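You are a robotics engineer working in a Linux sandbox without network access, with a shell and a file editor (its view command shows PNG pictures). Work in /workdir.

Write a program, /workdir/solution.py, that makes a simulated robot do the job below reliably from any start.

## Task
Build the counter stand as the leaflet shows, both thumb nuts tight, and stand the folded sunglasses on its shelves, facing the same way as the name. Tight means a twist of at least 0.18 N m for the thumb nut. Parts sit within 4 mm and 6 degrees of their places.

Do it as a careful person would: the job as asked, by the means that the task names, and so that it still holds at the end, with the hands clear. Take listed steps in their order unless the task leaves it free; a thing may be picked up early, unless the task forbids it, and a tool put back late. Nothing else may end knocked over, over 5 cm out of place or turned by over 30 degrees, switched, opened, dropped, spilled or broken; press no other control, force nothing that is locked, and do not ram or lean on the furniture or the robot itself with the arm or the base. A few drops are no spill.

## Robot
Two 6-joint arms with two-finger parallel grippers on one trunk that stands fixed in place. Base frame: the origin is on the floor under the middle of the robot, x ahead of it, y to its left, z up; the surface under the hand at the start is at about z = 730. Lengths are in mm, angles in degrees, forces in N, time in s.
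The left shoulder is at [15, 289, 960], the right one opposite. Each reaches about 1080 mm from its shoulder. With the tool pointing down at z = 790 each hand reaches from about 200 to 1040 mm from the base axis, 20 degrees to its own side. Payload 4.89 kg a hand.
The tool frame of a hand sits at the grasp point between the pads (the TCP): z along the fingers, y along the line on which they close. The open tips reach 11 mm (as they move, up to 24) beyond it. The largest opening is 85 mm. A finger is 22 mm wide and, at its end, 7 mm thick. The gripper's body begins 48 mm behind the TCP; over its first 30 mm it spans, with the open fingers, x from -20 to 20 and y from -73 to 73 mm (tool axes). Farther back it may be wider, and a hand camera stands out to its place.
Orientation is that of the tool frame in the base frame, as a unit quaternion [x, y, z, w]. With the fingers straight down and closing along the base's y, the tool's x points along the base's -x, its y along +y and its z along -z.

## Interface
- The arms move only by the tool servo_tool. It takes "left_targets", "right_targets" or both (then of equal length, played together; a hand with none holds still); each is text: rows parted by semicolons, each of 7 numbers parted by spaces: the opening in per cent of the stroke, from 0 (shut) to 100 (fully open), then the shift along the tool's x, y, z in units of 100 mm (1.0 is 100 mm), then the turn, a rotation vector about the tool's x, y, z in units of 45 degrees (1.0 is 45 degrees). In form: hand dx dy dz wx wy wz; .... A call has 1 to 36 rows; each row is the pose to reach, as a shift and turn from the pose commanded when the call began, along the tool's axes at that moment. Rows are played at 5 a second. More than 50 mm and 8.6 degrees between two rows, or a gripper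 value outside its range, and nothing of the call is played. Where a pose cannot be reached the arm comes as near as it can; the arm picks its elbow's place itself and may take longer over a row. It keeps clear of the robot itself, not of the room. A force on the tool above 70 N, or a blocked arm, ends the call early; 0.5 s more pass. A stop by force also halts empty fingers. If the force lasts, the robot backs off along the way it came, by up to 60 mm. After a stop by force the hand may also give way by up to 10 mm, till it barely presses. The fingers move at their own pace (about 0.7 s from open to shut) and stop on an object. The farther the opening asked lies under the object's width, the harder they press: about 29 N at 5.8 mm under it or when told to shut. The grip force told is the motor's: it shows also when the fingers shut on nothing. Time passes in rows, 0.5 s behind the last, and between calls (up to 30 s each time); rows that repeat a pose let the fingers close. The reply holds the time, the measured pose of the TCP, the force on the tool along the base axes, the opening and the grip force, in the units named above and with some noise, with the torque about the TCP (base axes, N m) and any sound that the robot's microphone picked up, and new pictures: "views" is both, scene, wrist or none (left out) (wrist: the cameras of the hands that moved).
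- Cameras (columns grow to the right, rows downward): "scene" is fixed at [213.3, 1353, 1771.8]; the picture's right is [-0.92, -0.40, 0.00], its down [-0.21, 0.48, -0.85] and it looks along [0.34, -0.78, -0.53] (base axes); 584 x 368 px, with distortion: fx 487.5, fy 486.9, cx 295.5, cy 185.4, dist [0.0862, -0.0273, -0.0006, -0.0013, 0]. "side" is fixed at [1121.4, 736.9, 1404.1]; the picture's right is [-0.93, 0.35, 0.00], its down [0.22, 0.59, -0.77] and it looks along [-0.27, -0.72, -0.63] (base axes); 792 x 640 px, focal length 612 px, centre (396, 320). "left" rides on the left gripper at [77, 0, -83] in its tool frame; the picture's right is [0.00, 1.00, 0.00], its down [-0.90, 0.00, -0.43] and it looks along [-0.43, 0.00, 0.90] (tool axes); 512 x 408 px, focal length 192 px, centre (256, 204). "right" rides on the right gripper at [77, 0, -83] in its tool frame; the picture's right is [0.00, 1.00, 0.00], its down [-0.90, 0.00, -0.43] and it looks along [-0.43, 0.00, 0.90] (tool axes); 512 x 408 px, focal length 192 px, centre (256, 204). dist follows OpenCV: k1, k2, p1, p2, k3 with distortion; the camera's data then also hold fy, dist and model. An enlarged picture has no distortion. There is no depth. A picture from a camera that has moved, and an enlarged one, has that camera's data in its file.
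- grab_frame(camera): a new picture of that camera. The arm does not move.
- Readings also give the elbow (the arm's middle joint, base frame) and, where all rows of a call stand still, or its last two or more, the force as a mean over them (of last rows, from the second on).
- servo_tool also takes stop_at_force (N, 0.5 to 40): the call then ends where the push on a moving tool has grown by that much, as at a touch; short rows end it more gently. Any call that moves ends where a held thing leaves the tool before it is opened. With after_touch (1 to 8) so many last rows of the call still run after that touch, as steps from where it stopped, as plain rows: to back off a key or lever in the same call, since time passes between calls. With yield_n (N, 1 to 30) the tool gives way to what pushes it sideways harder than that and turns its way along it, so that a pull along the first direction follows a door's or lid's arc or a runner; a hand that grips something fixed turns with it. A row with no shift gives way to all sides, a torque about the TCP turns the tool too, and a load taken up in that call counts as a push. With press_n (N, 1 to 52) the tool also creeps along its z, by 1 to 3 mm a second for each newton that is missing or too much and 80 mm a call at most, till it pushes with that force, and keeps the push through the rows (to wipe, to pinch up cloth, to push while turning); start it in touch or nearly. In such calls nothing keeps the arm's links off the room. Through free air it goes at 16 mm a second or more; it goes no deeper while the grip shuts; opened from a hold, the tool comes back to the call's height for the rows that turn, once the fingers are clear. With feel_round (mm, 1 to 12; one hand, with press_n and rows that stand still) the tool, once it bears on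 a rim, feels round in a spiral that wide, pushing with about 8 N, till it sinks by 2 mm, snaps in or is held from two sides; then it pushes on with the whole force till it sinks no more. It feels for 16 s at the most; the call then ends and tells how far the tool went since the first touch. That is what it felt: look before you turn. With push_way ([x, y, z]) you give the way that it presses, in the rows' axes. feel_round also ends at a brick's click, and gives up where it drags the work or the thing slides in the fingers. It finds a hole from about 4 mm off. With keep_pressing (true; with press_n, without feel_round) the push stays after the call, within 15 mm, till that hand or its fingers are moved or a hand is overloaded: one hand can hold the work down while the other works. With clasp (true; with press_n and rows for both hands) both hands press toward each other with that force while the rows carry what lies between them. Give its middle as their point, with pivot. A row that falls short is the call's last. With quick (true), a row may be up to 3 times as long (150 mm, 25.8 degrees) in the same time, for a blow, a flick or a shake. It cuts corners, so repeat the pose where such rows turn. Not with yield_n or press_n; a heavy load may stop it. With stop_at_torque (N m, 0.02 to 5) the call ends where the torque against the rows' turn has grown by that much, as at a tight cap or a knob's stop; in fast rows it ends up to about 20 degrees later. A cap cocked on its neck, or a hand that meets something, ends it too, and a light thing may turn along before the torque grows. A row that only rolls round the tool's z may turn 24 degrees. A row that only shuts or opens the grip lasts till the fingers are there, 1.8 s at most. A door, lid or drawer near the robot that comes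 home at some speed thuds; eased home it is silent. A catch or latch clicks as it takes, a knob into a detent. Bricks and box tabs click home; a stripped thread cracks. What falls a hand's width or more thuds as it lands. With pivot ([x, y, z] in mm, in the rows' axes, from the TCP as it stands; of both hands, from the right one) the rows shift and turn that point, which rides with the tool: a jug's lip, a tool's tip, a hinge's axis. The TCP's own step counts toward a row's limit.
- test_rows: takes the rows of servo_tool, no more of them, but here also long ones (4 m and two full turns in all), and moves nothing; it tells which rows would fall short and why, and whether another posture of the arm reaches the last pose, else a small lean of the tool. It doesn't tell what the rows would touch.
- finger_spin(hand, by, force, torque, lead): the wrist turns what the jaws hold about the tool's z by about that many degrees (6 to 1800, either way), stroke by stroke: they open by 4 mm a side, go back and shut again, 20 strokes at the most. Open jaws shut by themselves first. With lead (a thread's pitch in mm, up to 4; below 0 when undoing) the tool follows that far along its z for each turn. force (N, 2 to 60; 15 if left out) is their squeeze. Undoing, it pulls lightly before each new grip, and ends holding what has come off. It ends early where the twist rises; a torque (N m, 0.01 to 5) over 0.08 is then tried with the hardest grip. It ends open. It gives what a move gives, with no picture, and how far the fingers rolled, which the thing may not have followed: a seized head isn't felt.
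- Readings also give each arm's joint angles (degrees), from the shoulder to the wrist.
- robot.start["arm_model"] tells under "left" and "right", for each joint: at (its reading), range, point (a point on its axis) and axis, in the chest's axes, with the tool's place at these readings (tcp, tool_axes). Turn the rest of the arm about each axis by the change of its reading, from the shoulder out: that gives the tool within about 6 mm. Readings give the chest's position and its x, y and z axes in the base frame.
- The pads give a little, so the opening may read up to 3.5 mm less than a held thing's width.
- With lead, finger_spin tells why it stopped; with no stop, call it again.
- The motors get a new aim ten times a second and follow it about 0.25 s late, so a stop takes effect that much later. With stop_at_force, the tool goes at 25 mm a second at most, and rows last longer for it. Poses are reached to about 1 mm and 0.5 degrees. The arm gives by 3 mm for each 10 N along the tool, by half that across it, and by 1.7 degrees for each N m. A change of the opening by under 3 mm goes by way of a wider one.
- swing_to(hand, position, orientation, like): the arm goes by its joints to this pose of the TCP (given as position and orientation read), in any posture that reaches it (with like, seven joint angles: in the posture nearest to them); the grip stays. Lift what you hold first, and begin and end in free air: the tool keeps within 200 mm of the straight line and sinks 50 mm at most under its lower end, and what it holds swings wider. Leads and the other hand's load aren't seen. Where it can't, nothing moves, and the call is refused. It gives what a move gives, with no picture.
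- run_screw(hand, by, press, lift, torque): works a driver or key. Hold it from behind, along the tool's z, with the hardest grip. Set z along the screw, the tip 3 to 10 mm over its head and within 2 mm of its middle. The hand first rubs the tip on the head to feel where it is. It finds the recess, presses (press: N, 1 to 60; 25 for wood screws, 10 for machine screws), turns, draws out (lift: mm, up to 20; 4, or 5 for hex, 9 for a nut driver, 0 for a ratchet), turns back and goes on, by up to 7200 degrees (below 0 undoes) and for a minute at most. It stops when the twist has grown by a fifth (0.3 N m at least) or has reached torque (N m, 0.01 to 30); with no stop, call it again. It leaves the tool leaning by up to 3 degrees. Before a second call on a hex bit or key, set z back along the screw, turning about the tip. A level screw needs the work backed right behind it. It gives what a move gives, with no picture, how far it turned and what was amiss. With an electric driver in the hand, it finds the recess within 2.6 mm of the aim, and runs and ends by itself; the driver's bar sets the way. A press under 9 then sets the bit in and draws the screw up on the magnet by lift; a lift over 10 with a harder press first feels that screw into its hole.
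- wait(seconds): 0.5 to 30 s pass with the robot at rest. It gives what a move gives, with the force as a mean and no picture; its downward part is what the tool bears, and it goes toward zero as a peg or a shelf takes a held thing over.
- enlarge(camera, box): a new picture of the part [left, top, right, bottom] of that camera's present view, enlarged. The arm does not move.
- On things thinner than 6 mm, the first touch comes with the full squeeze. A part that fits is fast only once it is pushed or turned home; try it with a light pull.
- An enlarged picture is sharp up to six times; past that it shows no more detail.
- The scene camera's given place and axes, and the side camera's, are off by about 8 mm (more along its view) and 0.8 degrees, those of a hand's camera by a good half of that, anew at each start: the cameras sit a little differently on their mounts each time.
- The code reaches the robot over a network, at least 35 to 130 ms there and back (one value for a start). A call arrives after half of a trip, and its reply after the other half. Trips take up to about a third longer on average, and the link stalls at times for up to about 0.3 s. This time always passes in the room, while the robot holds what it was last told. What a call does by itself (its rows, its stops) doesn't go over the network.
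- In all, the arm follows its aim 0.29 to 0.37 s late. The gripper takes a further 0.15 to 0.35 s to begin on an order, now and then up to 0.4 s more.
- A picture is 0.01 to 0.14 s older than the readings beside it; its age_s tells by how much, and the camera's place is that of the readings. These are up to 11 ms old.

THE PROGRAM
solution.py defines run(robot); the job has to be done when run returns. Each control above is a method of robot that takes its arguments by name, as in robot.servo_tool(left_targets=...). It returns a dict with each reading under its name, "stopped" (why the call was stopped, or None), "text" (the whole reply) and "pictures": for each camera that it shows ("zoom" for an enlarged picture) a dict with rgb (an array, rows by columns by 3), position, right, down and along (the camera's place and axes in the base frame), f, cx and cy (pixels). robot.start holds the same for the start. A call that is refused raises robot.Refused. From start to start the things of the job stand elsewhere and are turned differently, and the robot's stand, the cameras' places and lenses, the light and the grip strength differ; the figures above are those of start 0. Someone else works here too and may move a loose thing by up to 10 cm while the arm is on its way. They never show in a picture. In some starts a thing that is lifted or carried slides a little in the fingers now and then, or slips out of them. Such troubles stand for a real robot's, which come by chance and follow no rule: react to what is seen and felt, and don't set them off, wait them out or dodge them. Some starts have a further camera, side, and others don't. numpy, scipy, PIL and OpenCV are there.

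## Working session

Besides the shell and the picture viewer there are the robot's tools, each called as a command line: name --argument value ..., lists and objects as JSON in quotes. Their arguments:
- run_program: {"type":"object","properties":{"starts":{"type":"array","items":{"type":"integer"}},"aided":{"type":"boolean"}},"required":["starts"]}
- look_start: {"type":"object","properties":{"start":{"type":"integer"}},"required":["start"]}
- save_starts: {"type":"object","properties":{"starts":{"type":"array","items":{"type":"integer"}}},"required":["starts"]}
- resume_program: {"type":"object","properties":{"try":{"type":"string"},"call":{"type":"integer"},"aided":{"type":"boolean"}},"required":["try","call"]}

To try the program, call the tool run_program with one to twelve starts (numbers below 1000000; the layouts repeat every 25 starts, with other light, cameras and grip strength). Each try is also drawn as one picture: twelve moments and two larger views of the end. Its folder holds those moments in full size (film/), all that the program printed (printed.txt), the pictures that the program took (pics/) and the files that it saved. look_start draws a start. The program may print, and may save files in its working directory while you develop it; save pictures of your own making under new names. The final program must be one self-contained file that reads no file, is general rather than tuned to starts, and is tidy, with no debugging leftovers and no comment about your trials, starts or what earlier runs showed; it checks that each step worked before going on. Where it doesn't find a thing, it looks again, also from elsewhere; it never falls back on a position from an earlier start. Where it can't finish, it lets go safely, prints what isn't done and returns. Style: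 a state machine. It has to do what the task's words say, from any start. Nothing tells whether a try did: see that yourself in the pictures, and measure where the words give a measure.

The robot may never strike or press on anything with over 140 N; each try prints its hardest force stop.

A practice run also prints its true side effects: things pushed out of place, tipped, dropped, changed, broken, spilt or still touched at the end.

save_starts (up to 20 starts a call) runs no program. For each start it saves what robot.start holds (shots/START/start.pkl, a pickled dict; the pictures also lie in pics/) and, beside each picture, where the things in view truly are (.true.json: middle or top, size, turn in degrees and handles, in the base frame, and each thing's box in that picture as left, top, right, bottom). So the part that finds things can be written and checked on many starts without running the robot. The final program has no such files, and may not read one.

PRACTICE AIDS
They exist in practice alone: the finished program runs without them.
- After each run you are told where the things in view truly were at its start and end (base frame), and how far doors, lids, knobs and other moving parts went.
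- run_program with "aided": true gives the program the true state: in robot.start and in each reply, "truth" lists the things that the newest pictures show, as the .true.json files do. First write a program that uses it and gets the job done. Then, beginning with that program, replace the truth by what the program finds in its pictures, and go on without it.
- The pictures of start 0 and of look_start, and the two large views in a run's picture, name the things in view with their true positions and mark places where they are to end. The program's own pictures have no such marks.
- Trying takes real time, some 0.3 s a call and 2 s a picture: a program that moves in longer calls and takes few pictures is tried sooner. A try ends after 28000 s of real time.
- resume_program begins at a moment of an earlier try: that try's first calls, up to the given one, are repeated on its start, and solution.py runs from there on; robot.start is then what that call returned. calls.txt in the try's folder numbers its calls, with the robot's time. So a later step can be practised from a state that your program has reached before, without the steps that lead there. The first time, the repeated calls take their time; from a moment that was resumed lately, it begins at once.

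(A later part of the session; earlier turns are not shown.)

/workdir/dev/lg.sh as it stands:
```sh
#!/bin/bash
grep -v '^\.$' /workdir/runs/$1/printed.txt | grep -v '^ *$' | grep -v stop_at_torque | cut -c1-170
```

run_program --starts '[2,7]' --aided true

```text
start 2: the program ran to its end; ended at 306 s after 139 calls; force stops 0; side effects: stand post short on the floor; picture: runs/019_start2/film.png
truly, at the start (base frame, mm): concrete foot middle [830.0, -75.0, 748.0], turned 107.0 degrees; short maple post middle [677.0, 256.0, 787.0], turned -66.0 degrees; small shelf middle [757.0, -516.0, 740.0], turned -43.0 degrees; sample sunglasses middle [631.0, -69.0, 752.0], turned -88.0 degrees; long maple post middle [713.0, 173.0, 814.0], turned -66.0 degrees; small shelf middle [897.0, -380.0, 740.0], turned -89.0 degrees; sample sunglasses middle [669.0, -244.0, 751.0], turned -84.0 degrees; grooved upright middle [746.0, 286.0, 825.0], turned -66.0 degrees; grooved upright middle [782.0, 203.0, 825.0], turned 114.0 degrees; mirror panel middle [836.0, 276.0, 801.0], turned -66.0 degrees; name board middle [1067.0, -334.0, 746.0], turned -157.0 degrees; thumb nut middle [816.0, -345.0, 738.0], turned 69.0 degrees; thumb nut middle [729.0, -334.0, 738.0], turned 173.0 degrees; white sample sunglasses right temple middle [684.0, -247.0, 756.0], turned to 87.6 degrees (shut 88.0, open 0.0); white sample sunglasses left temple middle [678.0, -239.0, 756.0], turned to 88.0 degrees (shut 88.0, open 0.0); drilled block middle [761.0, 243.0, 743.0], turned -66.0 degrees
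truly, at the end (base frame, mm): concrete foot middle [830.0, -75.0, 748.0], turned 107.0 degrees; short maple post middle [439.0, 24.0, 10.0], turned 43.0 degrees; small shelf middle [757.0, -516.0, 740.0], turned -43.0 degrees; sample sunglasses middle [631.0, -69.0, 752.0], turned -88.0 degrees; long maple post middle [713.0, 173.0, 814.0], turned -66.0 degrees; small shelf middle [897.0, -380.0, 740.0], turned -89.0 degrees; sample sunglasses middle [669.0, -244.0, 751.0], turned -84.0 degrees; grooved upright middle [746.0, 286.0, 825.0], turned -66.0 degrees; grooved upright middle [782.0, 203.0, 825.0], turned 114.0 degrees; mirror panel middle [836.0, 276.0, 801.0], turned -66.0 degrees; name board middle [1067.0, -334.0, 746.0], turned -157.0 degrees; thumb nut middle [816.0, -345.0, 738.0], turned 69.0 degrees; thumb nut middle [729.0, -334.0, 738.0], turned 173.0 degrees
truly, parts that move: white sample sunglasses right temple turns from 88 (shut) to 0 (open) degrees: 87.6 at the start, 87.6 to 87.6 on the way, 87.6 at the end; white sample sunglasses left temple turns from 88 (shut) to 0 (open) degrees: 88 at the start, 88 to 88 on the way, 88 at the end; orange sample sunglasses left temple turns from 88 (shut) to 0 (open) degrees: 88 at the start, 88 to 88 on the way, 88 at the end; orange sample sunglasses right temple turns from 88 (shut) to 0 (open) degrees: 87.6 at the start, 87.6 to 87.6 on the way, 87.6 at the end
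lt 90
     #47 find short post q0.00 a0.00 s0.00 at [0. 0. 0.] up [0. 0. 1.] | true [439.   24.  -40.5] yaw 43 tilt 90
 306 GIVE_UP short post
 306 RECOVER short post
Not done: short post, long post, upright, upright, mirror
                                                                                                                                                                                                                                                                                                                                                                                                                                                                                                                                                                                                                                                                                                                                                                                                                                                                                                                                                                                                                                                                                                                                                                                                                                                                                                                                                                                                                                                                                                                                                                                                                                                                                                                                                                                                                                                                                                                                                                                                                                                                                
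t=306 done 7/12 rss 291 cpu 162
155 DROP short post at [621.1 103.3 829.9]
156 mount heard: thud, thud
156 mount: the short post slipped out of the hand
156 recover short post
157 recover heard: thud, thud
161 search short post
306 give_up short post
306 recover short post

start 7: the program ran to its end; ended at 953 s after 393 calls; force stops 0; side effects: none; picture: runs/019_start7/film.png
truly, at the start (base frame, mm): concrete foot middle [839.0, -2.0, 748.0], turned -94.0 degrees; short maple post middle [807.0, 344.0, 787.0], turned -76.0 degrees; small shelf middle [739.0, -355.0, 740.0], turned 112.0 degrees; sample sunglasses middle [703.0, 115.0, 752.0], turned -110.0 degrees; long maple post middle [828.0, 257.0, 814.0], turned -76.0 degrees; small shelf middle [932.0, -380.0, 740.0], turned -76.0 degrees; sample sunglasses middle [663.0, -91.0, 751.0], turned -70.0 degrees; grooved upright middle [880.0, 362.0, 825.0], turned -76.0 degrees; grooved upright middle [901.0, 275.0, 825.0], turned 104.0 degrees; mirror panel middle [966.0, 337.0, 801.0], turned -76.0 degrees; name board middle [1065.0, -163.0, 746.0], turned 73.0 degrees; thumb nut middle [793.0, -212.0, 738.0], turned -115.0 degrees; thumb nut middle [740.0, -482.0, 738.0], turned -160.0 degrees; orange sample sunglasses left temple middle [713.0, 116.0, 757.0], turned to 88.0 degrees (shut 88.0, open 0.0); white sample sunglasses right temple middle [678.0, -90.0, 756.0], turned to 87.6 degrees (shut 88.0, open 0.0); white sample sunglasses left temple middle [670.0, -85.0, 756.0], turned to 88.0 degrees (shut 88.0, open 0.0)
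truly, at the end (base frame, mm): concrete foot middle [839.0, -2.0, 748.0], turned -94.0 degrees; short maple post middle [839.0, 87.0, 789.0], turned -93.0 degrees; small shelf middle [739.0, -355.0, 740.0], turned 112.0 degrees; sample sunglasses middle [703.0, 115.0, 752.0], turned -110.0 degrees; long maple post middle [828.0, -89.0, 816.0], turned 177.0 degrees; small shelf middle [932.0, -380.0, 740.0], turned -76.0 degrees; sample sunglasses middle [663.0, -91.0, 751.0], turned -70.0 degrees; grooved upright middle [883.0, -67.0, 827.0], turned 88.0 degrees; grooved upright middle [891.0, 57.0, 827.0], turned -95.0 degrees; mirror panel middle [743.0, 300.0, 788.0], turned 178.0 degrees; name board middle [1065.0, -163.0, 746.0], turned 73.0 degrees; thumb nut middle [793.0, -212.0, 738.0], turned -115.0 degrees; thumb nut middle [740.0, -482.0, 738.0], turned -160.0 degrees
truly, parts that move: orange sample sunglasses left temple turns from 88 (shut) to 0 (open) degrees: 88 at the start, 88 to 88 on the way, 88 at the end; white sample sunglasses right temple turns from 88 (shut) to 0 (open) degrees: 87.6 at the start, 87.6 to 87.6 on the way, 87.6 at the end; white sample sunglasses left temple turns from 88 (shut) to 0 (open) degrees: 88 at the start, 88 to 88 on the way, 88 at the end; orange sample sunglasses right temple turns from 88 (shut) to 0 (open) degrees: 87.6 at the start, 87.6 to 87.6 on the way, 87.6 at the end
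                                                                                                                                                                                                                                                                                                                                                                                                                                                                                                                                                                                                                                                                                                                                                                                                                                                                                                                                                                                                                                                                                                                                                                                                                                                                                                                                                                                                                                                                                                                                                                                                                                                                                                                                                                                                                                                    
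t=953 done 11/12 rss 307 cpu 394
157 DROP short post at [763.4 190.9 819.3]
159 mount: the short post slipped out of the hand
159 recover short post
165 search short post
301 DROP long post at [824.4 199.7 881.8]
304 mount heard: thud, thud
304 mount: the long post slipped out of the hand
304 recover long post
310 search long post
464 DROP upright at [849.2 267.2 860.7]
465 mount heard: thud
465 mount: the upright slipped out of the hand
465 recover upright
470 search upright
623 mount: the upright has shifted in the hand
623 recover upright
804 DROP mirror at [744.9 147.8 846.9]
805 hand_over heard: thud
805 hand_over: the mirror slipped out of the hand
805 recover mirror
811 search mirror
953 give_up mirror
```

```bash
cd /workdir; dev/lg.sh 019_start7 | awk '/MOUNT short post/{f=1} f' | grep -v "measure foot\|measure block" | cut -c1-150 | head -120
```

```text
 154 MOUNT short post
mount: the short post slipped out of the hand
 159 RECOVER short post
 165 SEARCH short post
     #42 measure short post q0.06 a-0.52 s1.11 shift [ 5.4 -3.6 -1.8] [0.9 1.2 0.1] | true [-67.9  57.6  -5.7] yaw 1 tilt 0
     #43 find short post q0.85 a0.59 s1.41 at [766.2 137.7 730. ] up [0. 0. 1.] | true [-0.2  0.3  0.5] yaw -2 tilt 0
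     #44 measure short post q0.89 a0.73 s3.02 shift [ 0. -0. -0.] [ 0.   0.  -1.6] | true [-0.2  0.3  0.5] yaw -0 tilt 0
     #45 find short post q0.88 a0.72 s3.02 at [766.2 137.7 730. ] up [0. 0. 1.] | true [-0.2  0.3  0.5] yaw -0 tilt 0
     plan short post left seat 0.0 spot (0, 0, 56) w 18 skew 0 lean 0 cpu 0
 219 APPROACH short post
     #46 measure short post q0.97 a0.78 s0.72 shift [-0.3 -0.2  0. ] [ 0.   0.  -0.1] | true [0.  0.5 0.5] yaw -0 tilt 0
 239 TAKE short post
     #47 measure short post q0.93 a0.70 s0.80 shift [0.2 0.1 0. ] [0.  0.  0.4] | true [-0.2  0.4  0.5] yaw -1 tilt 0
     clasp w 17.9 30.6 F [-0.5 -0.5  0.1]
     plan short post left seat 0.0 spot (0, 0, 56) w 18 skew 0 lean 0 cpu 0
 250 MOUNT short post
     #48 measure short post q0.93 a0.74 s1.59 shift [ 0.1 -0.3  3. ] [-0.1  0.  -0.6] | true [ 0.1 -0.2 -0.6] yaw -0 tilt 0
     #49 measure short post q0.93 a0.74 s1.59 shift [ 0.1 -0.3  3. ] [-0.1  0.1 -0.6] | true [ 0.  -0.2 -0.6] yaw -0 tilt 0
       > the force on the tool changed by as much as was  at [ 0.6 -0.2  0.8] 0 F [-0.1 -0.9  0.9] tz 0.02 w 17.9 30.8 {'stop_at_force': 5}
 272 RELEASE short post
     #51 measure short post q0.95 a0.82 s1.22 shift [ 0.4 -0.3  0.3] [-0.4  0.   0.1] | true [0.7 0.1 0.2] yaw -1 tilt 0
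     plan long post left seat 0.1 spot (0, 0, 111) w 18 skew 0 lean 15 cpu 0
 283 APPROACH long post
     #52 measure long post q0.96 a0.79 s0.67 shift [0.2 0.8 0. ] [-0.4  0.1 -0. ] | true [-0.3  0.  -0. ] yaw 0 tilt 0
 287 TAKE long post
     #53 measure long post q0.95 a0.70 s0.69 shift [ 0.3 -0.3 -0.1] [ 0.1 -0.1  0.1] | true [0.1 0.2 0.1] yaw 0 tilt 0
     clasp w 18.3 30.5 F [0.6 0.1 0.2]
     plan long post left seat 0.0 spot (0, 0, 111) w 18 skew 0 lean 15 cpu 0
 299 MOUNT long post
       > - heard: thud, thud at [-161.     9.9  137.2] 8 F [0.6 0.1 0.1] tz -0.04 w 30.2 0.1 {}
mount: the long post slipped out of the hand
 304 RECOVER long post
 310 SEARCH long post
     #56 measure long post q0.09 a-0.68 s0.75 shift [ 0.8 -1.  -0. ] [0.1 0.1 0.1] | true [ 48.3 141.2 -41. ] yaw -56 tilt 90
     #57 find long post q0.90 a0.84 s2.11 at [881.8 128.6 775.1] up [1. 0. 0.] | true [ 0.2  0.1 -0.1] yaw 126 tilt 90
     #58 measure long post q0.91 a0.84 s4.16 shift [-0.4  0.   0. ] [ 0.  0. -0.] | true [ 0.5  0.1 -0.1] yaw 126 tilt 90
     #59 find long post q0.91 a0.84 s4.16 at [881.5 128.6 775.1] up [1. 0. 0.] | true [ 0.5  0.1 -0.1] yaw 126 tilt 90
     plan long post right seat 2.1 spot (0, 0, 111) w 18 skew 0 lean 60 cpu 0
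 370 APPROACH long post
     #60 measure long post q0.96 a0.89 s0.94 shift [-0.3 -0.1  0. ] [0. 0. 0.] | true [ 0.8  0.2 -0.1] yaw 126 tilt 90
 394 TAKE long post
     #61 measure long post q0.93 a0.87 s0.94 shift [0.3 0.7 0. ] [0.  0.  0.1] | true [ 0.5 -0.5 -0.1] yaw 126 tilt 90
     clasp w 17.7 30.9 F [-0.6 -0.5 -0.1]
     plan long post right seat 1.9 spot (0, 0, 111) w 18 skew 0 lean 60 cpu 0
 405 MOUNT long post
     #62 measure long post q0.90 a0.78 s1.73 shift [1.6 0.1 1.2] [ 0.4 -3.2  0.3] | true [-0.3  0.2  0.1] yaw -89 tilt 3
     #63 measure long post q0.89 a0.78 s1.73 shift [1.6 0.1 1.2] [ 0.4 -3.2  0.3] | true [-0.3  0.2  0.1] yaw -89 tilt 3
       > the force on the tool changed by as much as was  at [-0.3  0.2  0.4] 0 F [ 0.5 -0.7 -1.1] tz -0.02 w 17.7 30.7 {'stop_at_force': 5}
 427 RELEASE long post
     #65 measure long post q0.90 a0.70 s1.42 shift [ 0.3 -0.2  0.1] [ 0.  -0.2 -0.3] | true [ 0.4  0.5 -0.1] yaw -89 tilt 0
     plan upright left seat 0.2 spot (0, 0, 162) w 18 skew 0 lean 15 cpu 4
 436 APPROACH upright
     #66 measure upright q0.97 a0.37 s0.65 shift [ 0.3  1.1 -1. ] [-0.6  0.1 -0.3] | true [-0.2 -0.4  1. ] yaw 0 tilt 0
 449 TAKE upright
     #67 measure upright q0.95 a0.35 s0.67 shift [ 0.2 -0.1 -0.4] [-0.1 -0.1  0.1] | true [-0.2 -0.3  1.4] yaw 0 tilt 0
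     clasp w 18.3 30.9 F [-0.7 -0.2  0.6]
     plan upright left seat 0.1 spot (0, 0, 162) w 18 skew 0 lean 15 cpu 0
 461 MOUNT upright
       > - heard: thud at [-83.  -27.8 150. ] 4 F [0.2 0.5 0.6] tz -0.03 w 30.0 0.0 {}
mount: the upright slipped out of the hand
 465 RECOVER upright
 470 SEARCH upright
     #70 measure upright q0.15 a-0.51 s1.31 shift [-0.3 -1.7 -0.1] [ 0.4 -0.6 -0. ] | true [ -8.6  83.7 -52. ] yaw 86 tilt 90
     #71 find upright q0.88 a0.74 s2.04 at [829.6 214.7 775.1] up [-1.  0.  0.] | true [ 0.   0.6 -0.1] yaw 49 tilt 90
     #72 measure upright q0.92 a0.76 s4.02 shift [-0.4  0.1  0. ] [ 0.  -0.  -0.1] | true [ 0.5  0.5 -0.1] yaw 49 tilt 90
     #73 find upright q0.92 a0.76 s4.03 at [829.3 214.9 775.1] up [-1.  0.  0.] | true [ 0.4  0.5 -0.1] yaw 49 tilt 90
     plan upright left hand over 2.8 spot (0, 0, 90) w 18 skew 0 lean 45 cpu 5
 537 APPROACH upright
     #74 measure upright q0.98 a0.37 s0.82 shift [-0.5 -2.4  0. ] [1.2 0.1 0.1] | true [-2.7 -0.5  0. ] yaw 0 tilt 0
 571 TAKE upright
     #75 measure upright q0.95 a0.32 s0.64 shift [-0.2 -0.4 -0. ] [ 0.5 -0.   0. ] | true [-3.8 -0.5  0. ] yaw -0 tilt 0
     clasp w 17.9 30.5 F [ 0.4 -0.9  0.6]
     plan upright left hand over 2.5 spot (0, 0, 90) w 18 skew 0 lean 45 cpu 1
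 584 HAND_OVER upright
     #76 measure upright q0.81 a0.70 s1.47 shift [6.6 0.2 6. ] [-0.1  2.5  0.1] | true [ -0.4   0.4 -10.7] yaw -0 tilt 4
     #77 measure upright q0.82 a0.75 s1.51 shift [14.9  0.2 12.9] [-0.1 -3.9 -0.5] | true [-0.4  0.4 -0.9] yaw -0 tilt 4
     clasp w 18.0 31.3 F [-0.5 -1.  -0.6]
     plan upright right seat 0.3 spot (0, 0, 162) w 18 skew 0 lean 30 cpu 1
 613 MOUNT upright
     #78 measure upright q0.81 a0.62 s1.65 shift [-10.6  -0.2   3.5] [-0.7  7.3 -0.4] | true [ -1.5   0.2 -13.6] yaw -1 tilt 7
     #79 measure upright q0.92 a0.77 s1.68 shift [-3.1 -0.1 13.5] [-0.8  7.3 -0.6] | true [ 0.  -0.  -1.2] yaw -2 tilt 7
mount: the upright has shifted in the hand
 623 RECOVER upright
     plan upright right seat 0.3 spot (0, 0, 162) w 18 skew 0 lean 37 cpu 0
 629 MOUNT upright
     #80 measure upright q0.95 a0.79 s1.71 shift [0.8 0.3 0.7] [-0.1 -0.1 -0.4] | true [ 0.5 -0.6  0.1] yaw -1 tilt 0
     #81 measure upright q0.95 a0.79 s1.71 shift [0.8 0.2 0.7] [-0.1 -0.1 -0.4] | true [ 0.5 -0.6  0.1] yaw -1 tilt 0
       > the force on the tool changed by as much as was  at [-0.5  0.7 -0.1] -1 F [ 0.4  0.8 -0.3] tz 0.03 w 18.0 30.9 {'stop_at_force': 5}
 649 RELEASE upright
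     #83 measure upright q0.95 a0.76 s1.53 shift [-0.  -0.2  0.2] [-0.2  0.   0. ] | true [ 0.3 -0.1 -0.3] yaw -2 tilt 0
     plan upright left hand over 3.0 spot (0, 0, 90) w 18 skew 0 lean 90 cpu 1
 658 APPROACH upright
     #84 measure upright q0.95 a0.89 s0.93 shift [ 0.4 -0.   0. ] [0.  0.  0.1] | true [ 0.   0.5 -0.1] yaw 19 tilt 90
 670 TAKE upright
     #85 measure upright q0.86 a0.86 s0.86 shift [-0.1  0.1  0. ] [0.  0.  0.2] | true [ 0.2  0.5 -0.1] yaw 18 tilt 90
     clasp w 18.2 30.3 F [-0.7 -0.4  0.3]
     plan upright left hand over 2.8 spot (0, 0, 90) w 18 skew 0 lean 90 cpu 1
 682 HAND_OVER upright
     #86 measure upright q0.88 a0.85 s1.46 shift [0.6 0.1 0.7] [-0.1  0.1  0. ] | true [-0.6 -0.5  0.2] yaw -0 tilt 0
     #87 measure upright q0.88 a0.85 s1.46 shift [0.7 0.2 0.7] [-0.1  0.1  0. ] | true [-0.6 -0.5  0.3] yaw -0 tilt 0
     clasp w 18.1 30.8 F [-0.5  1.2  0.1]
     plan upright right seat 0.1 spot (0, 0, 162) w 18 skew 0 lean 15 cpu 1
 712 MOUNT upright
     #88 measure upright q0.86 a0.75 s1.57 shift [0.6 0.  0. ] [ 0.3 -0.5  0.8] | true [ 0.1 -0.5  0.7] yaw 1 tilt 1
     #89 measure upright q0.86 a0.75 s1.57 shift [0.6 0.  0. ] [ 0.3 -0.5  0.8] | true [ 0.1 -0.5  0.7] yaw 1 tilt 1
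 723 IDENTIFY upright
     #90 measure upright q0.93 a0.73 s1.65 shift [-0.2 -0.1 -0. ] [-0.1  0.2 -0.4] | true [0.1 0.3 0.7] yaw 1 tilt 1
     #91 measure upright q0.93 a0.73 s1.65 shift [-0.1 -0.1 -0. ] [-0.1  0.2 -0.4] | true [0.1 0.4 0.7] yaw 1 tilt 1
     markings 4.00
     markings 0.00
     markings -0.29
     markings 0.00
     markings 0.62
     markings 0.00
     markings -3.34
     markings 0.00
     plan upright right seat 0.1 spot (0, 0, 162) w 18 skew 0 lean 15 cpu 0
 741 MOUNT upright
     #92 measure upright q0.86 a0.76 s1.59 shift [0.1 0.1 0. ] [ 0.1 -0.2  0.4] | true [ 0.4 -0.3  0.3] yaw 1 tilt 0
     #93 measure upright q0.85 a0.76 s1.59 shift [0.1 0.1 0. ] [ 0.1 -0.2  0.5] | true [ 0.4 -0.3  0.3] yaw 1 tilt 0
```

```bash
cd /workdir && ls && wc -l src/* dev/* && cat build.sh && ls runs 2>/dev/null | tail -20
```

```text
build.sh
dev
pics
runs
shots
solution.py
src
start0
summ.py
summ.txt
   153 src/a_geometry.py
   113 src/b_arm.py
   345 src/c_parts.py
   588 src/d_vision.py
   333 src/e_plan.py
   255 src/f_cell.py
   361 src/g_job.py
   125 dev/aid1.py
    15 dev/b1.py
    20 dev/b2.py
    21 dev/bench.py
    10 dev/cal0.pkl
    30 dev/cal2.py
    37 dev/cal3.py
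    12 dev/cal4.py
    44 dev/cl.py
    34 dev/col.py
    15 dev/cs.py
    18 dev/drop.py
    12 dev/e1.py
    42 dev/e2.py
    31 dev/e3.py
    29 dev/e4.py
    10 dev/e5.py
     6 dev/ed.py
    54 dev/fake.py
    15 dev/fb.py
    11 dev/fg.py
    10 dev/fg2.py
    16 dev/fg3.py
    16 dev/fin.py
    13 dev/gl.py
    19 dev/kin0.py
    10 dev/lay.py
     2 dev/lg.sh
    86 dev/log.py
    20 dev/m1.py
    25 dev/m2.py
    29 dev/m3.py
    22 dev/m4.py
    16 dev/m5.py
    72 dev/meas.py
    10 dev/mk.py
    12 dev/mont.py
    24 dev/mp.py
    14 dev/n1.py
    20 dev/newcams.pkl
     9 dev/nz.py
    29 dev/off.py
    10 dev/pads.py
    22 dev/pz.py
    86 dev/qlib.py
     9 dev/r1.py
     2 dev/short.py
    10 dev/sv.py
    20 dev/sv2.py
    27 dev/t1.py
    17 dev/t10.py
     8 dev/t11.py
    13 dev/t12.py
    22 dev/t2.py
    20 dev/t3.py
    13 dev/t4.py
    22 dev/t5.py
    25 dev/t6.py
    25 dev/t7.py
     8 dev/t8.py
     6 dev/t9.py
    32 dev/v1.py
    10 dev/v2.py
     6 dev/v3.py
    14 dev/v4.py
    16 dev/v5.py
    15 dev/v6.py
    10 dev/v7.py
    30 dev/v8.py
    15 dev/v9.py
    61 dev/vl.py
  3787 total
#!/bin/bash
# usage: build.sh [extra files appended] -> /workdir/solution.py
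cd /workdir; cat src/[a-z]_*.py "$@" > solution.py
016_start11
016_start14
016_start24
016_start4
017_start12
017_start4
017_start8
018_start32
018_start33
018_start35
018_start42
018_start43
018_start44
018_start45
018_start46
018_start47
018_start48
018_start49
019_start2
019_start7
```

```bash
cd /workdir && cat src/a_geometry.py src/b_arm.py
```

```text
"""Builds the counter stand and stands the sunglasses on it.

Lengths are in mm, angles in degrees, forces in N. A frame is a 4 x 4 matrix; a box is the
matrix that maps the cube [-1, 1]^3 onto it. Leading array axes broadcast throughout.
"""
import copy
import functools
import itertools
from dataclasses import dataclass, field, replace

import cv2
import numpy as np
from scipy.spatial import ConvexHull
from scipy.spatial.transform import Rotation

# ---------------------------------------------------------------------------- geometry

X, Y, Z = np.eye(3)
CUBE = np.array(list(itertools.product((-1.0, 1.0), repeat=3)))
inv = np.linalg.inv


def frame(place=(0, 0, 0), turn=(0, 0, 0)):
    """Frames from places and rotation vectors."""
    place, turn = np.broadcast_arrays(np.asarray(place, float), np.asarray(turn, float))
    axes = Rotation.from_rotvec(np.radians(turn).reshape(-1, 3)).as_matrix()
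    out = np.zeros(place.shape[:-1] + (4, 4))
    out[..., :3, :3] = axes.reshape(place.shape[:-1] + (3, 3))
    out[..., :3, 3] = place
    out[..., 3, 3] = 1
    return out


def about(axis, angles):
    return frame(turn=np.multiply.outer(angles, axis))


def along(axis, lengths):
    return frame(np.multiply.outer(lengths, axis))


def frame_of_axes(place, x, y, z):
    out = frame(place)
    out[:3, :3] = Rotation.from_matrix(np.column_stack([x, y, z])).as_matrix()
    return out


def place_of(frames):
    return frames[..., :3, 3]


def turn_of(frames):
    vectors = Rotation.from_matrix(frames[..., :3, :3].reshape(-1, 3, 3)).as_rotvec()
    return np.degrees(vectors).reshape(frames.shape[:-2] + (3,))


def length(vectors):
    return np.linalg.norm(vectors, axis=-1)


def unit(vectors):
    return vectors / np.maximum(length(vectors), 1e-9)[..., None]


def apart(a, b):
    """Distance and angle between frames."""
    step = inv(a) @ b
    return length(place_of(step)), length(turn_of(step))


def close(a, b, distance, angle):
    return np.all(np.less(apart(a, b), (distance, angle)))


def blend(a, b, shares):
    """Frames on the straight way from a to b."""
    step = inv(a) @ b
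    return a @ frame(np.multiply.outer(shares, place_of(step)), np.multiply.outer(shares, turn_of(step)))


def carry(frames, points):
    """Points (n x 3) taken out of each of the frames."""
    return points @ np.swapaxes(frames[..., :3, :3], -1, -2) + frames[..., None, :3, 3]


def box(*spans):
    """A box from its span along each axis: (low, high), or half its size about zero."""
    low, high = np.array([s if np.ndim(s) else (-s, s) for s in spans], float).T
    out = np.diag([*(high - low) / 2, 1.0])
    out[:3, 3] = (low + high) / 2
    return out


def bar(start, end, half_width, half_thickness):
    """A box between two points (y, z), half_width wide along x."""
    dy, dz = np.subtract(end, start)
    lie = frame((0, *start), X * np.degrees(np.arctan2(dz, dy)))
    return lie @ box(half_width, (0, np.hypot(dy, dz)), half_thickness)


def clearance(groups, obstacles, enough=30.0):
    """The least gap between each group of boxes and the obstacles, at most `enough`."""
    shape, groups = groups.shape[:-3], groups.reshape((-1,) + groups.shape[-3:])
    least = np.full(len(groups), float(enough))
    if not len(groups) or not len(obstacles):
        return least.reshape(shape)
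    middle, extent = place_of(groups), np.abs(groups[..., :3, :3]).sum(-1) + enough
    for obstacle in obstacles:
        spread = np.abs(obstacle[:3, :3]).sum(-1)
        group, member = np.nonzero((np.abs(middle - obstacle[:3, 3]) < extent + spread).all(-1))
        if len(group):
            np.minimum.at(least, group, gap(groups[group, member], obstacle))
    return least.reshape(shape)


def gap(boxes, other):
    """The gaps between boxes and one other box, by separating axes (below zero: overlap)."""
    half = length(other[:3, :3].T)
    axes = other[:3, :3] / half
    offset = (place_of(boxes) - other[:3, 3]) @ axes
    edges = np.swapaxes(boxes[:, :3, :3], 1, 2) @ axes
    own = unit(edges)
    fixed = np.broadcast_to(np.eye(3), own.shape)
    normals = np.concatenate([own, fixed, unit(np.cross(own[:, :, None], fixed[:, None])).reshape(-1, 9, 3)], 1)
    gaps = (np.abs(normals @ offset[..., None])[..., 0] - np.abs(normals) @ half
            - np.abs(normals @ np.swapaxes(edges, 1, 2)).sum(-1))
    return np.where(length(normals) > 0.5, gaps, -np.inf).max(1)


def first_hit(starts, rays, boxes):
    """After how many of its own lengths each ray meets a box (inf: never)."""
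    nearest = np.full(np.broadcast_shapes(starts.shape, rays.shape)[:-1], np.inf)
    for inverse in inv(boxes):
        origin, way = carry(inverse, starts), rays @ inverse[:3, :3].T
        way = np.where(np.abs(way) < 1e-9, 1e-9, way)
        low, high = (-1 - origin) / way, (1 - origin) / way
        enter, leave = np.maximum(np.minimum(low, high).max(-1), 0), np.maximum(low, high).min(-1)
        nearest = np.where(enter < leave, np.minimum(nearest, enter), nearest)
    return nearest


def hidden(eyes, points, boxes, slack=0.8):
    """Whether boxes lie between each eye and the points, ending over `slack` short of them."""
    rays = eyes[..., None, :] - points
    return first_hit(points + slack * unit(rays), rays, boxes) < 1


def grown(boxes, margin):
    out = boxes.copy()
    out[..., :3, :3] *= 1 + margin / np.linalg.norm(boxes[..., :3, :3], axis=-2, keepdims=True)
    return out


# ---------------------------------------------------------------------------- the arms

UPPER_ARM, FOREARM, WRIST_OFFSET, WRIST_LINK, HAND_LENGTH = 425.0, 392.0, 134.0, 100.0, 242.0
JOINT_LOW = np.array([-120, -70, 12, -55, 18, -170])
JOINT_HIGH = np.array([120, 105, 155, 262, 162, 170])
STROKE = 85.0
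TABLE_HEIGHT = 730.0
CAMERA_MOUNT = frame_of_axes((77, 0, -83), Y, (-0.9027, 0, -0.4303), (-0.4303, 0, 0.9027))
TRUNK = box((-150, 150), 520, (0, 820))


def finger_reach(opening):
    """How far the finger tips stand beyond the TCP."""
    return np.sqrt(57.15 ** 2 - (opening / 2 - 5.5) ** 2) - 32.85


@functools.cache
def gripper_boxes(opening):
    """The gripper in the tool frame; the two pads come first."""
    y, tip = opening / 2, finger_reach(opening)
    knuckle = (57 + 0.07 * opening, -63 - 0.28 * opening)
    finger = np.array([box(11, (y, y + 7), (tip - 38, tip)),
                       bar((y + 7, tip - 24), (y + 24, tip - 51), 13, 5),
                       box(14, (y + 1, y + 30), (tip - 57, tip - 40)),
                       bar((y + 25, tip - 51), knuckle, 14, 7),
                       bar((13, -77), (y + 7, tip - 46), 20, 6)])
    fingers = np.stack([finger, about(Z, 180) @ finger], 1).reshape(-1, 4, 4)
    body = [box(20, 63, (-92, -62)), box(31, 36, (-80, -60)), box(38, 42, (-150, -78)),
            box((-56, -30), 18, (-124, -84)), box((37, 75), 8, (-130, -102)), CAMERA_MOUNT @ box(15, 15, (-30, -3))]
    return np.concatenate([fingers, body])


class Arm:
    """One arm: its kinematics, its readings and the pose that it was last told.

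    `load` is the thing in its hand, `grip` the grip meant for it and `hold` the tool's frame as seen in the thing's.
    `errors` are the shift and turn of its camera on the mount.
    """

    def __init__(self, name, start):
        self.name = name
        self.side = 1 if name == "left" else -1
        chest = np.round(start["chest position"])
        self.base = chest + start["arm_model"][name]["point"][0]
        self.errors = np.zeros(6)
        self.table_tone = np.zeros(3, np.float32)
        self.landmarks = []
        self.load = self.grip = self.hold = None
        self.read(start)
        self.command = self.tool
        self.opening = STROKE

    def read(self, reply):
        def value(key):
            return np.array(reply[f"{self.name}_{key}"], float)

        self.tool = frame(value("position"), np.degrees(Rotation.from_quat(value("orientation")).as_rotvec()))
        self.joints = np.delete(value("joint angles"), 2)
        self.width, self.squeeze = float(value("gripper_width")), float(value("finger_force"))
        self.force, self.torque = value("force"), value("torque")

    @property
    def holding(self):
        return self.width > 1.5 and self.squeeze > 2.5

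    def turn_load(self, turn):
        """Takes the load to be turned within its own outline."""
        self.hold, self.grip = inv(turn) @ self.hold, replace(self.grip, tool=inv(turn) @ self.grip.tool)

    def solve(self, tools):
        """Joint angles for tool frames, and their distance from the limits (below zero: out of reach)."""
        x, z = tools[..., :3, 0], tools[..., :3, 2]
        wrist = place_of(tools) - HAND_LENGTH * z - self.base
        radius = np.maximum(length(wrist[..., :2]), WRIST_OFFSET + 1)
        heading = np.arctan2(wrist[..., 1], wrist[..., 0]) + self.side * np.arcsin(WRIST_OFFSET / radius)
        ahead = np.stack([np.cos(heading), np.sin(heading), 0 * heading], -1)
        bend = np.arccos(np.clip(-self.side * (z * np.cross(Z, ahead)).sum(-1), -1, 1))
        pitch = np.arctan2(-z[..., 2], (z * ahead).sum(-1))
        link = np.sin(pitch)[..., None] * ahead + np.cos(pitch)[..., None] * Z
        rest = wrist - WRIST_LINK * link
        out, up = (rest * ahead).sum(-1), rest[..., 2]
        cosine = (out ** 2 + up ** 2 - UPPER_ARM ** 2 - FOREARM ** 2) / (2 * UPPER_ARM * FOREARM)
        elbow = np.arccos(np.clip(cosine, -1, 1))
        shoulder = np.arctan2(out, up) - np.arctan2(FOREARM * np.sin(elbow), UPPER_ARM + FOREARM * np.cos(elbow))
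        roll = np.arctan2(self.side * (np.cross(link, x) * z).sum(-1), -(link * x).sum(-1))
        joints = np.degrees(np.stack([-self.side * heading, shoulder, elbow,
                                      shoulder + elbow + np.pi / 2 - pitch, bend, roll], -1))
        return joints, np.minimum(joints - JOINT_LOW, JOINT_HIGH - joints).min(-1)

    def links(self, joints):
        """The tool frames for joint angles, and the boxes of the arm's links."""
        q, s = np.moveaxis(joints, -1, 0), self.side
        upper = frame(self.base) @ about(Z, -s * q[0]) @ about(Y, q[1])
        fore = upper @ along(Z, UPPER_ARM) @ about(Y, q[2])
        wrist = fore @ along(Z, FOREARM) @ about(Y, 90 - q[3])
        hand = wrist @ frame((0, -s * WRIST_OFFSET, WRIST_LINK)) @ about(Z, s * (q[4] - 90)) @ about(Y, 90)
        tools = hand @ about(Z, -s * q[5]) @ along(Z, HAND_LENGTH)
        inward = along(Y, -s * WRIST_OFFSET)
        boxes = [upper @ inward @ box(62, 68, (-60, UPPER_ARM + 60)), fore @ box(62, 68, 62),
                 fore @ box(46, 52, (0, FOREARM + 46)), wrist @ box(46, 75, 46),
                 wrist @ inward @ box(44, 52, (-62, 60)), hand @ box(44, 44, (-62, 95))]
        return tools, np.stack(boxes, -3)

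    def boxes(self, joints, hand_boxes):
        """The boxes of the arm's links and of what rides on its tool frame."""
        tools, links = self.links(joints)
        return np.concatenate([links, tools[..., None, :, :] @ hand_boxes], -3)

    def body(self):
        """The boxes of the arm and its gripper as they stand."""
        return self.boxes(self.solve(self.tool)[0], gripper_boxes(min(round(self.width), STROKE)))
```

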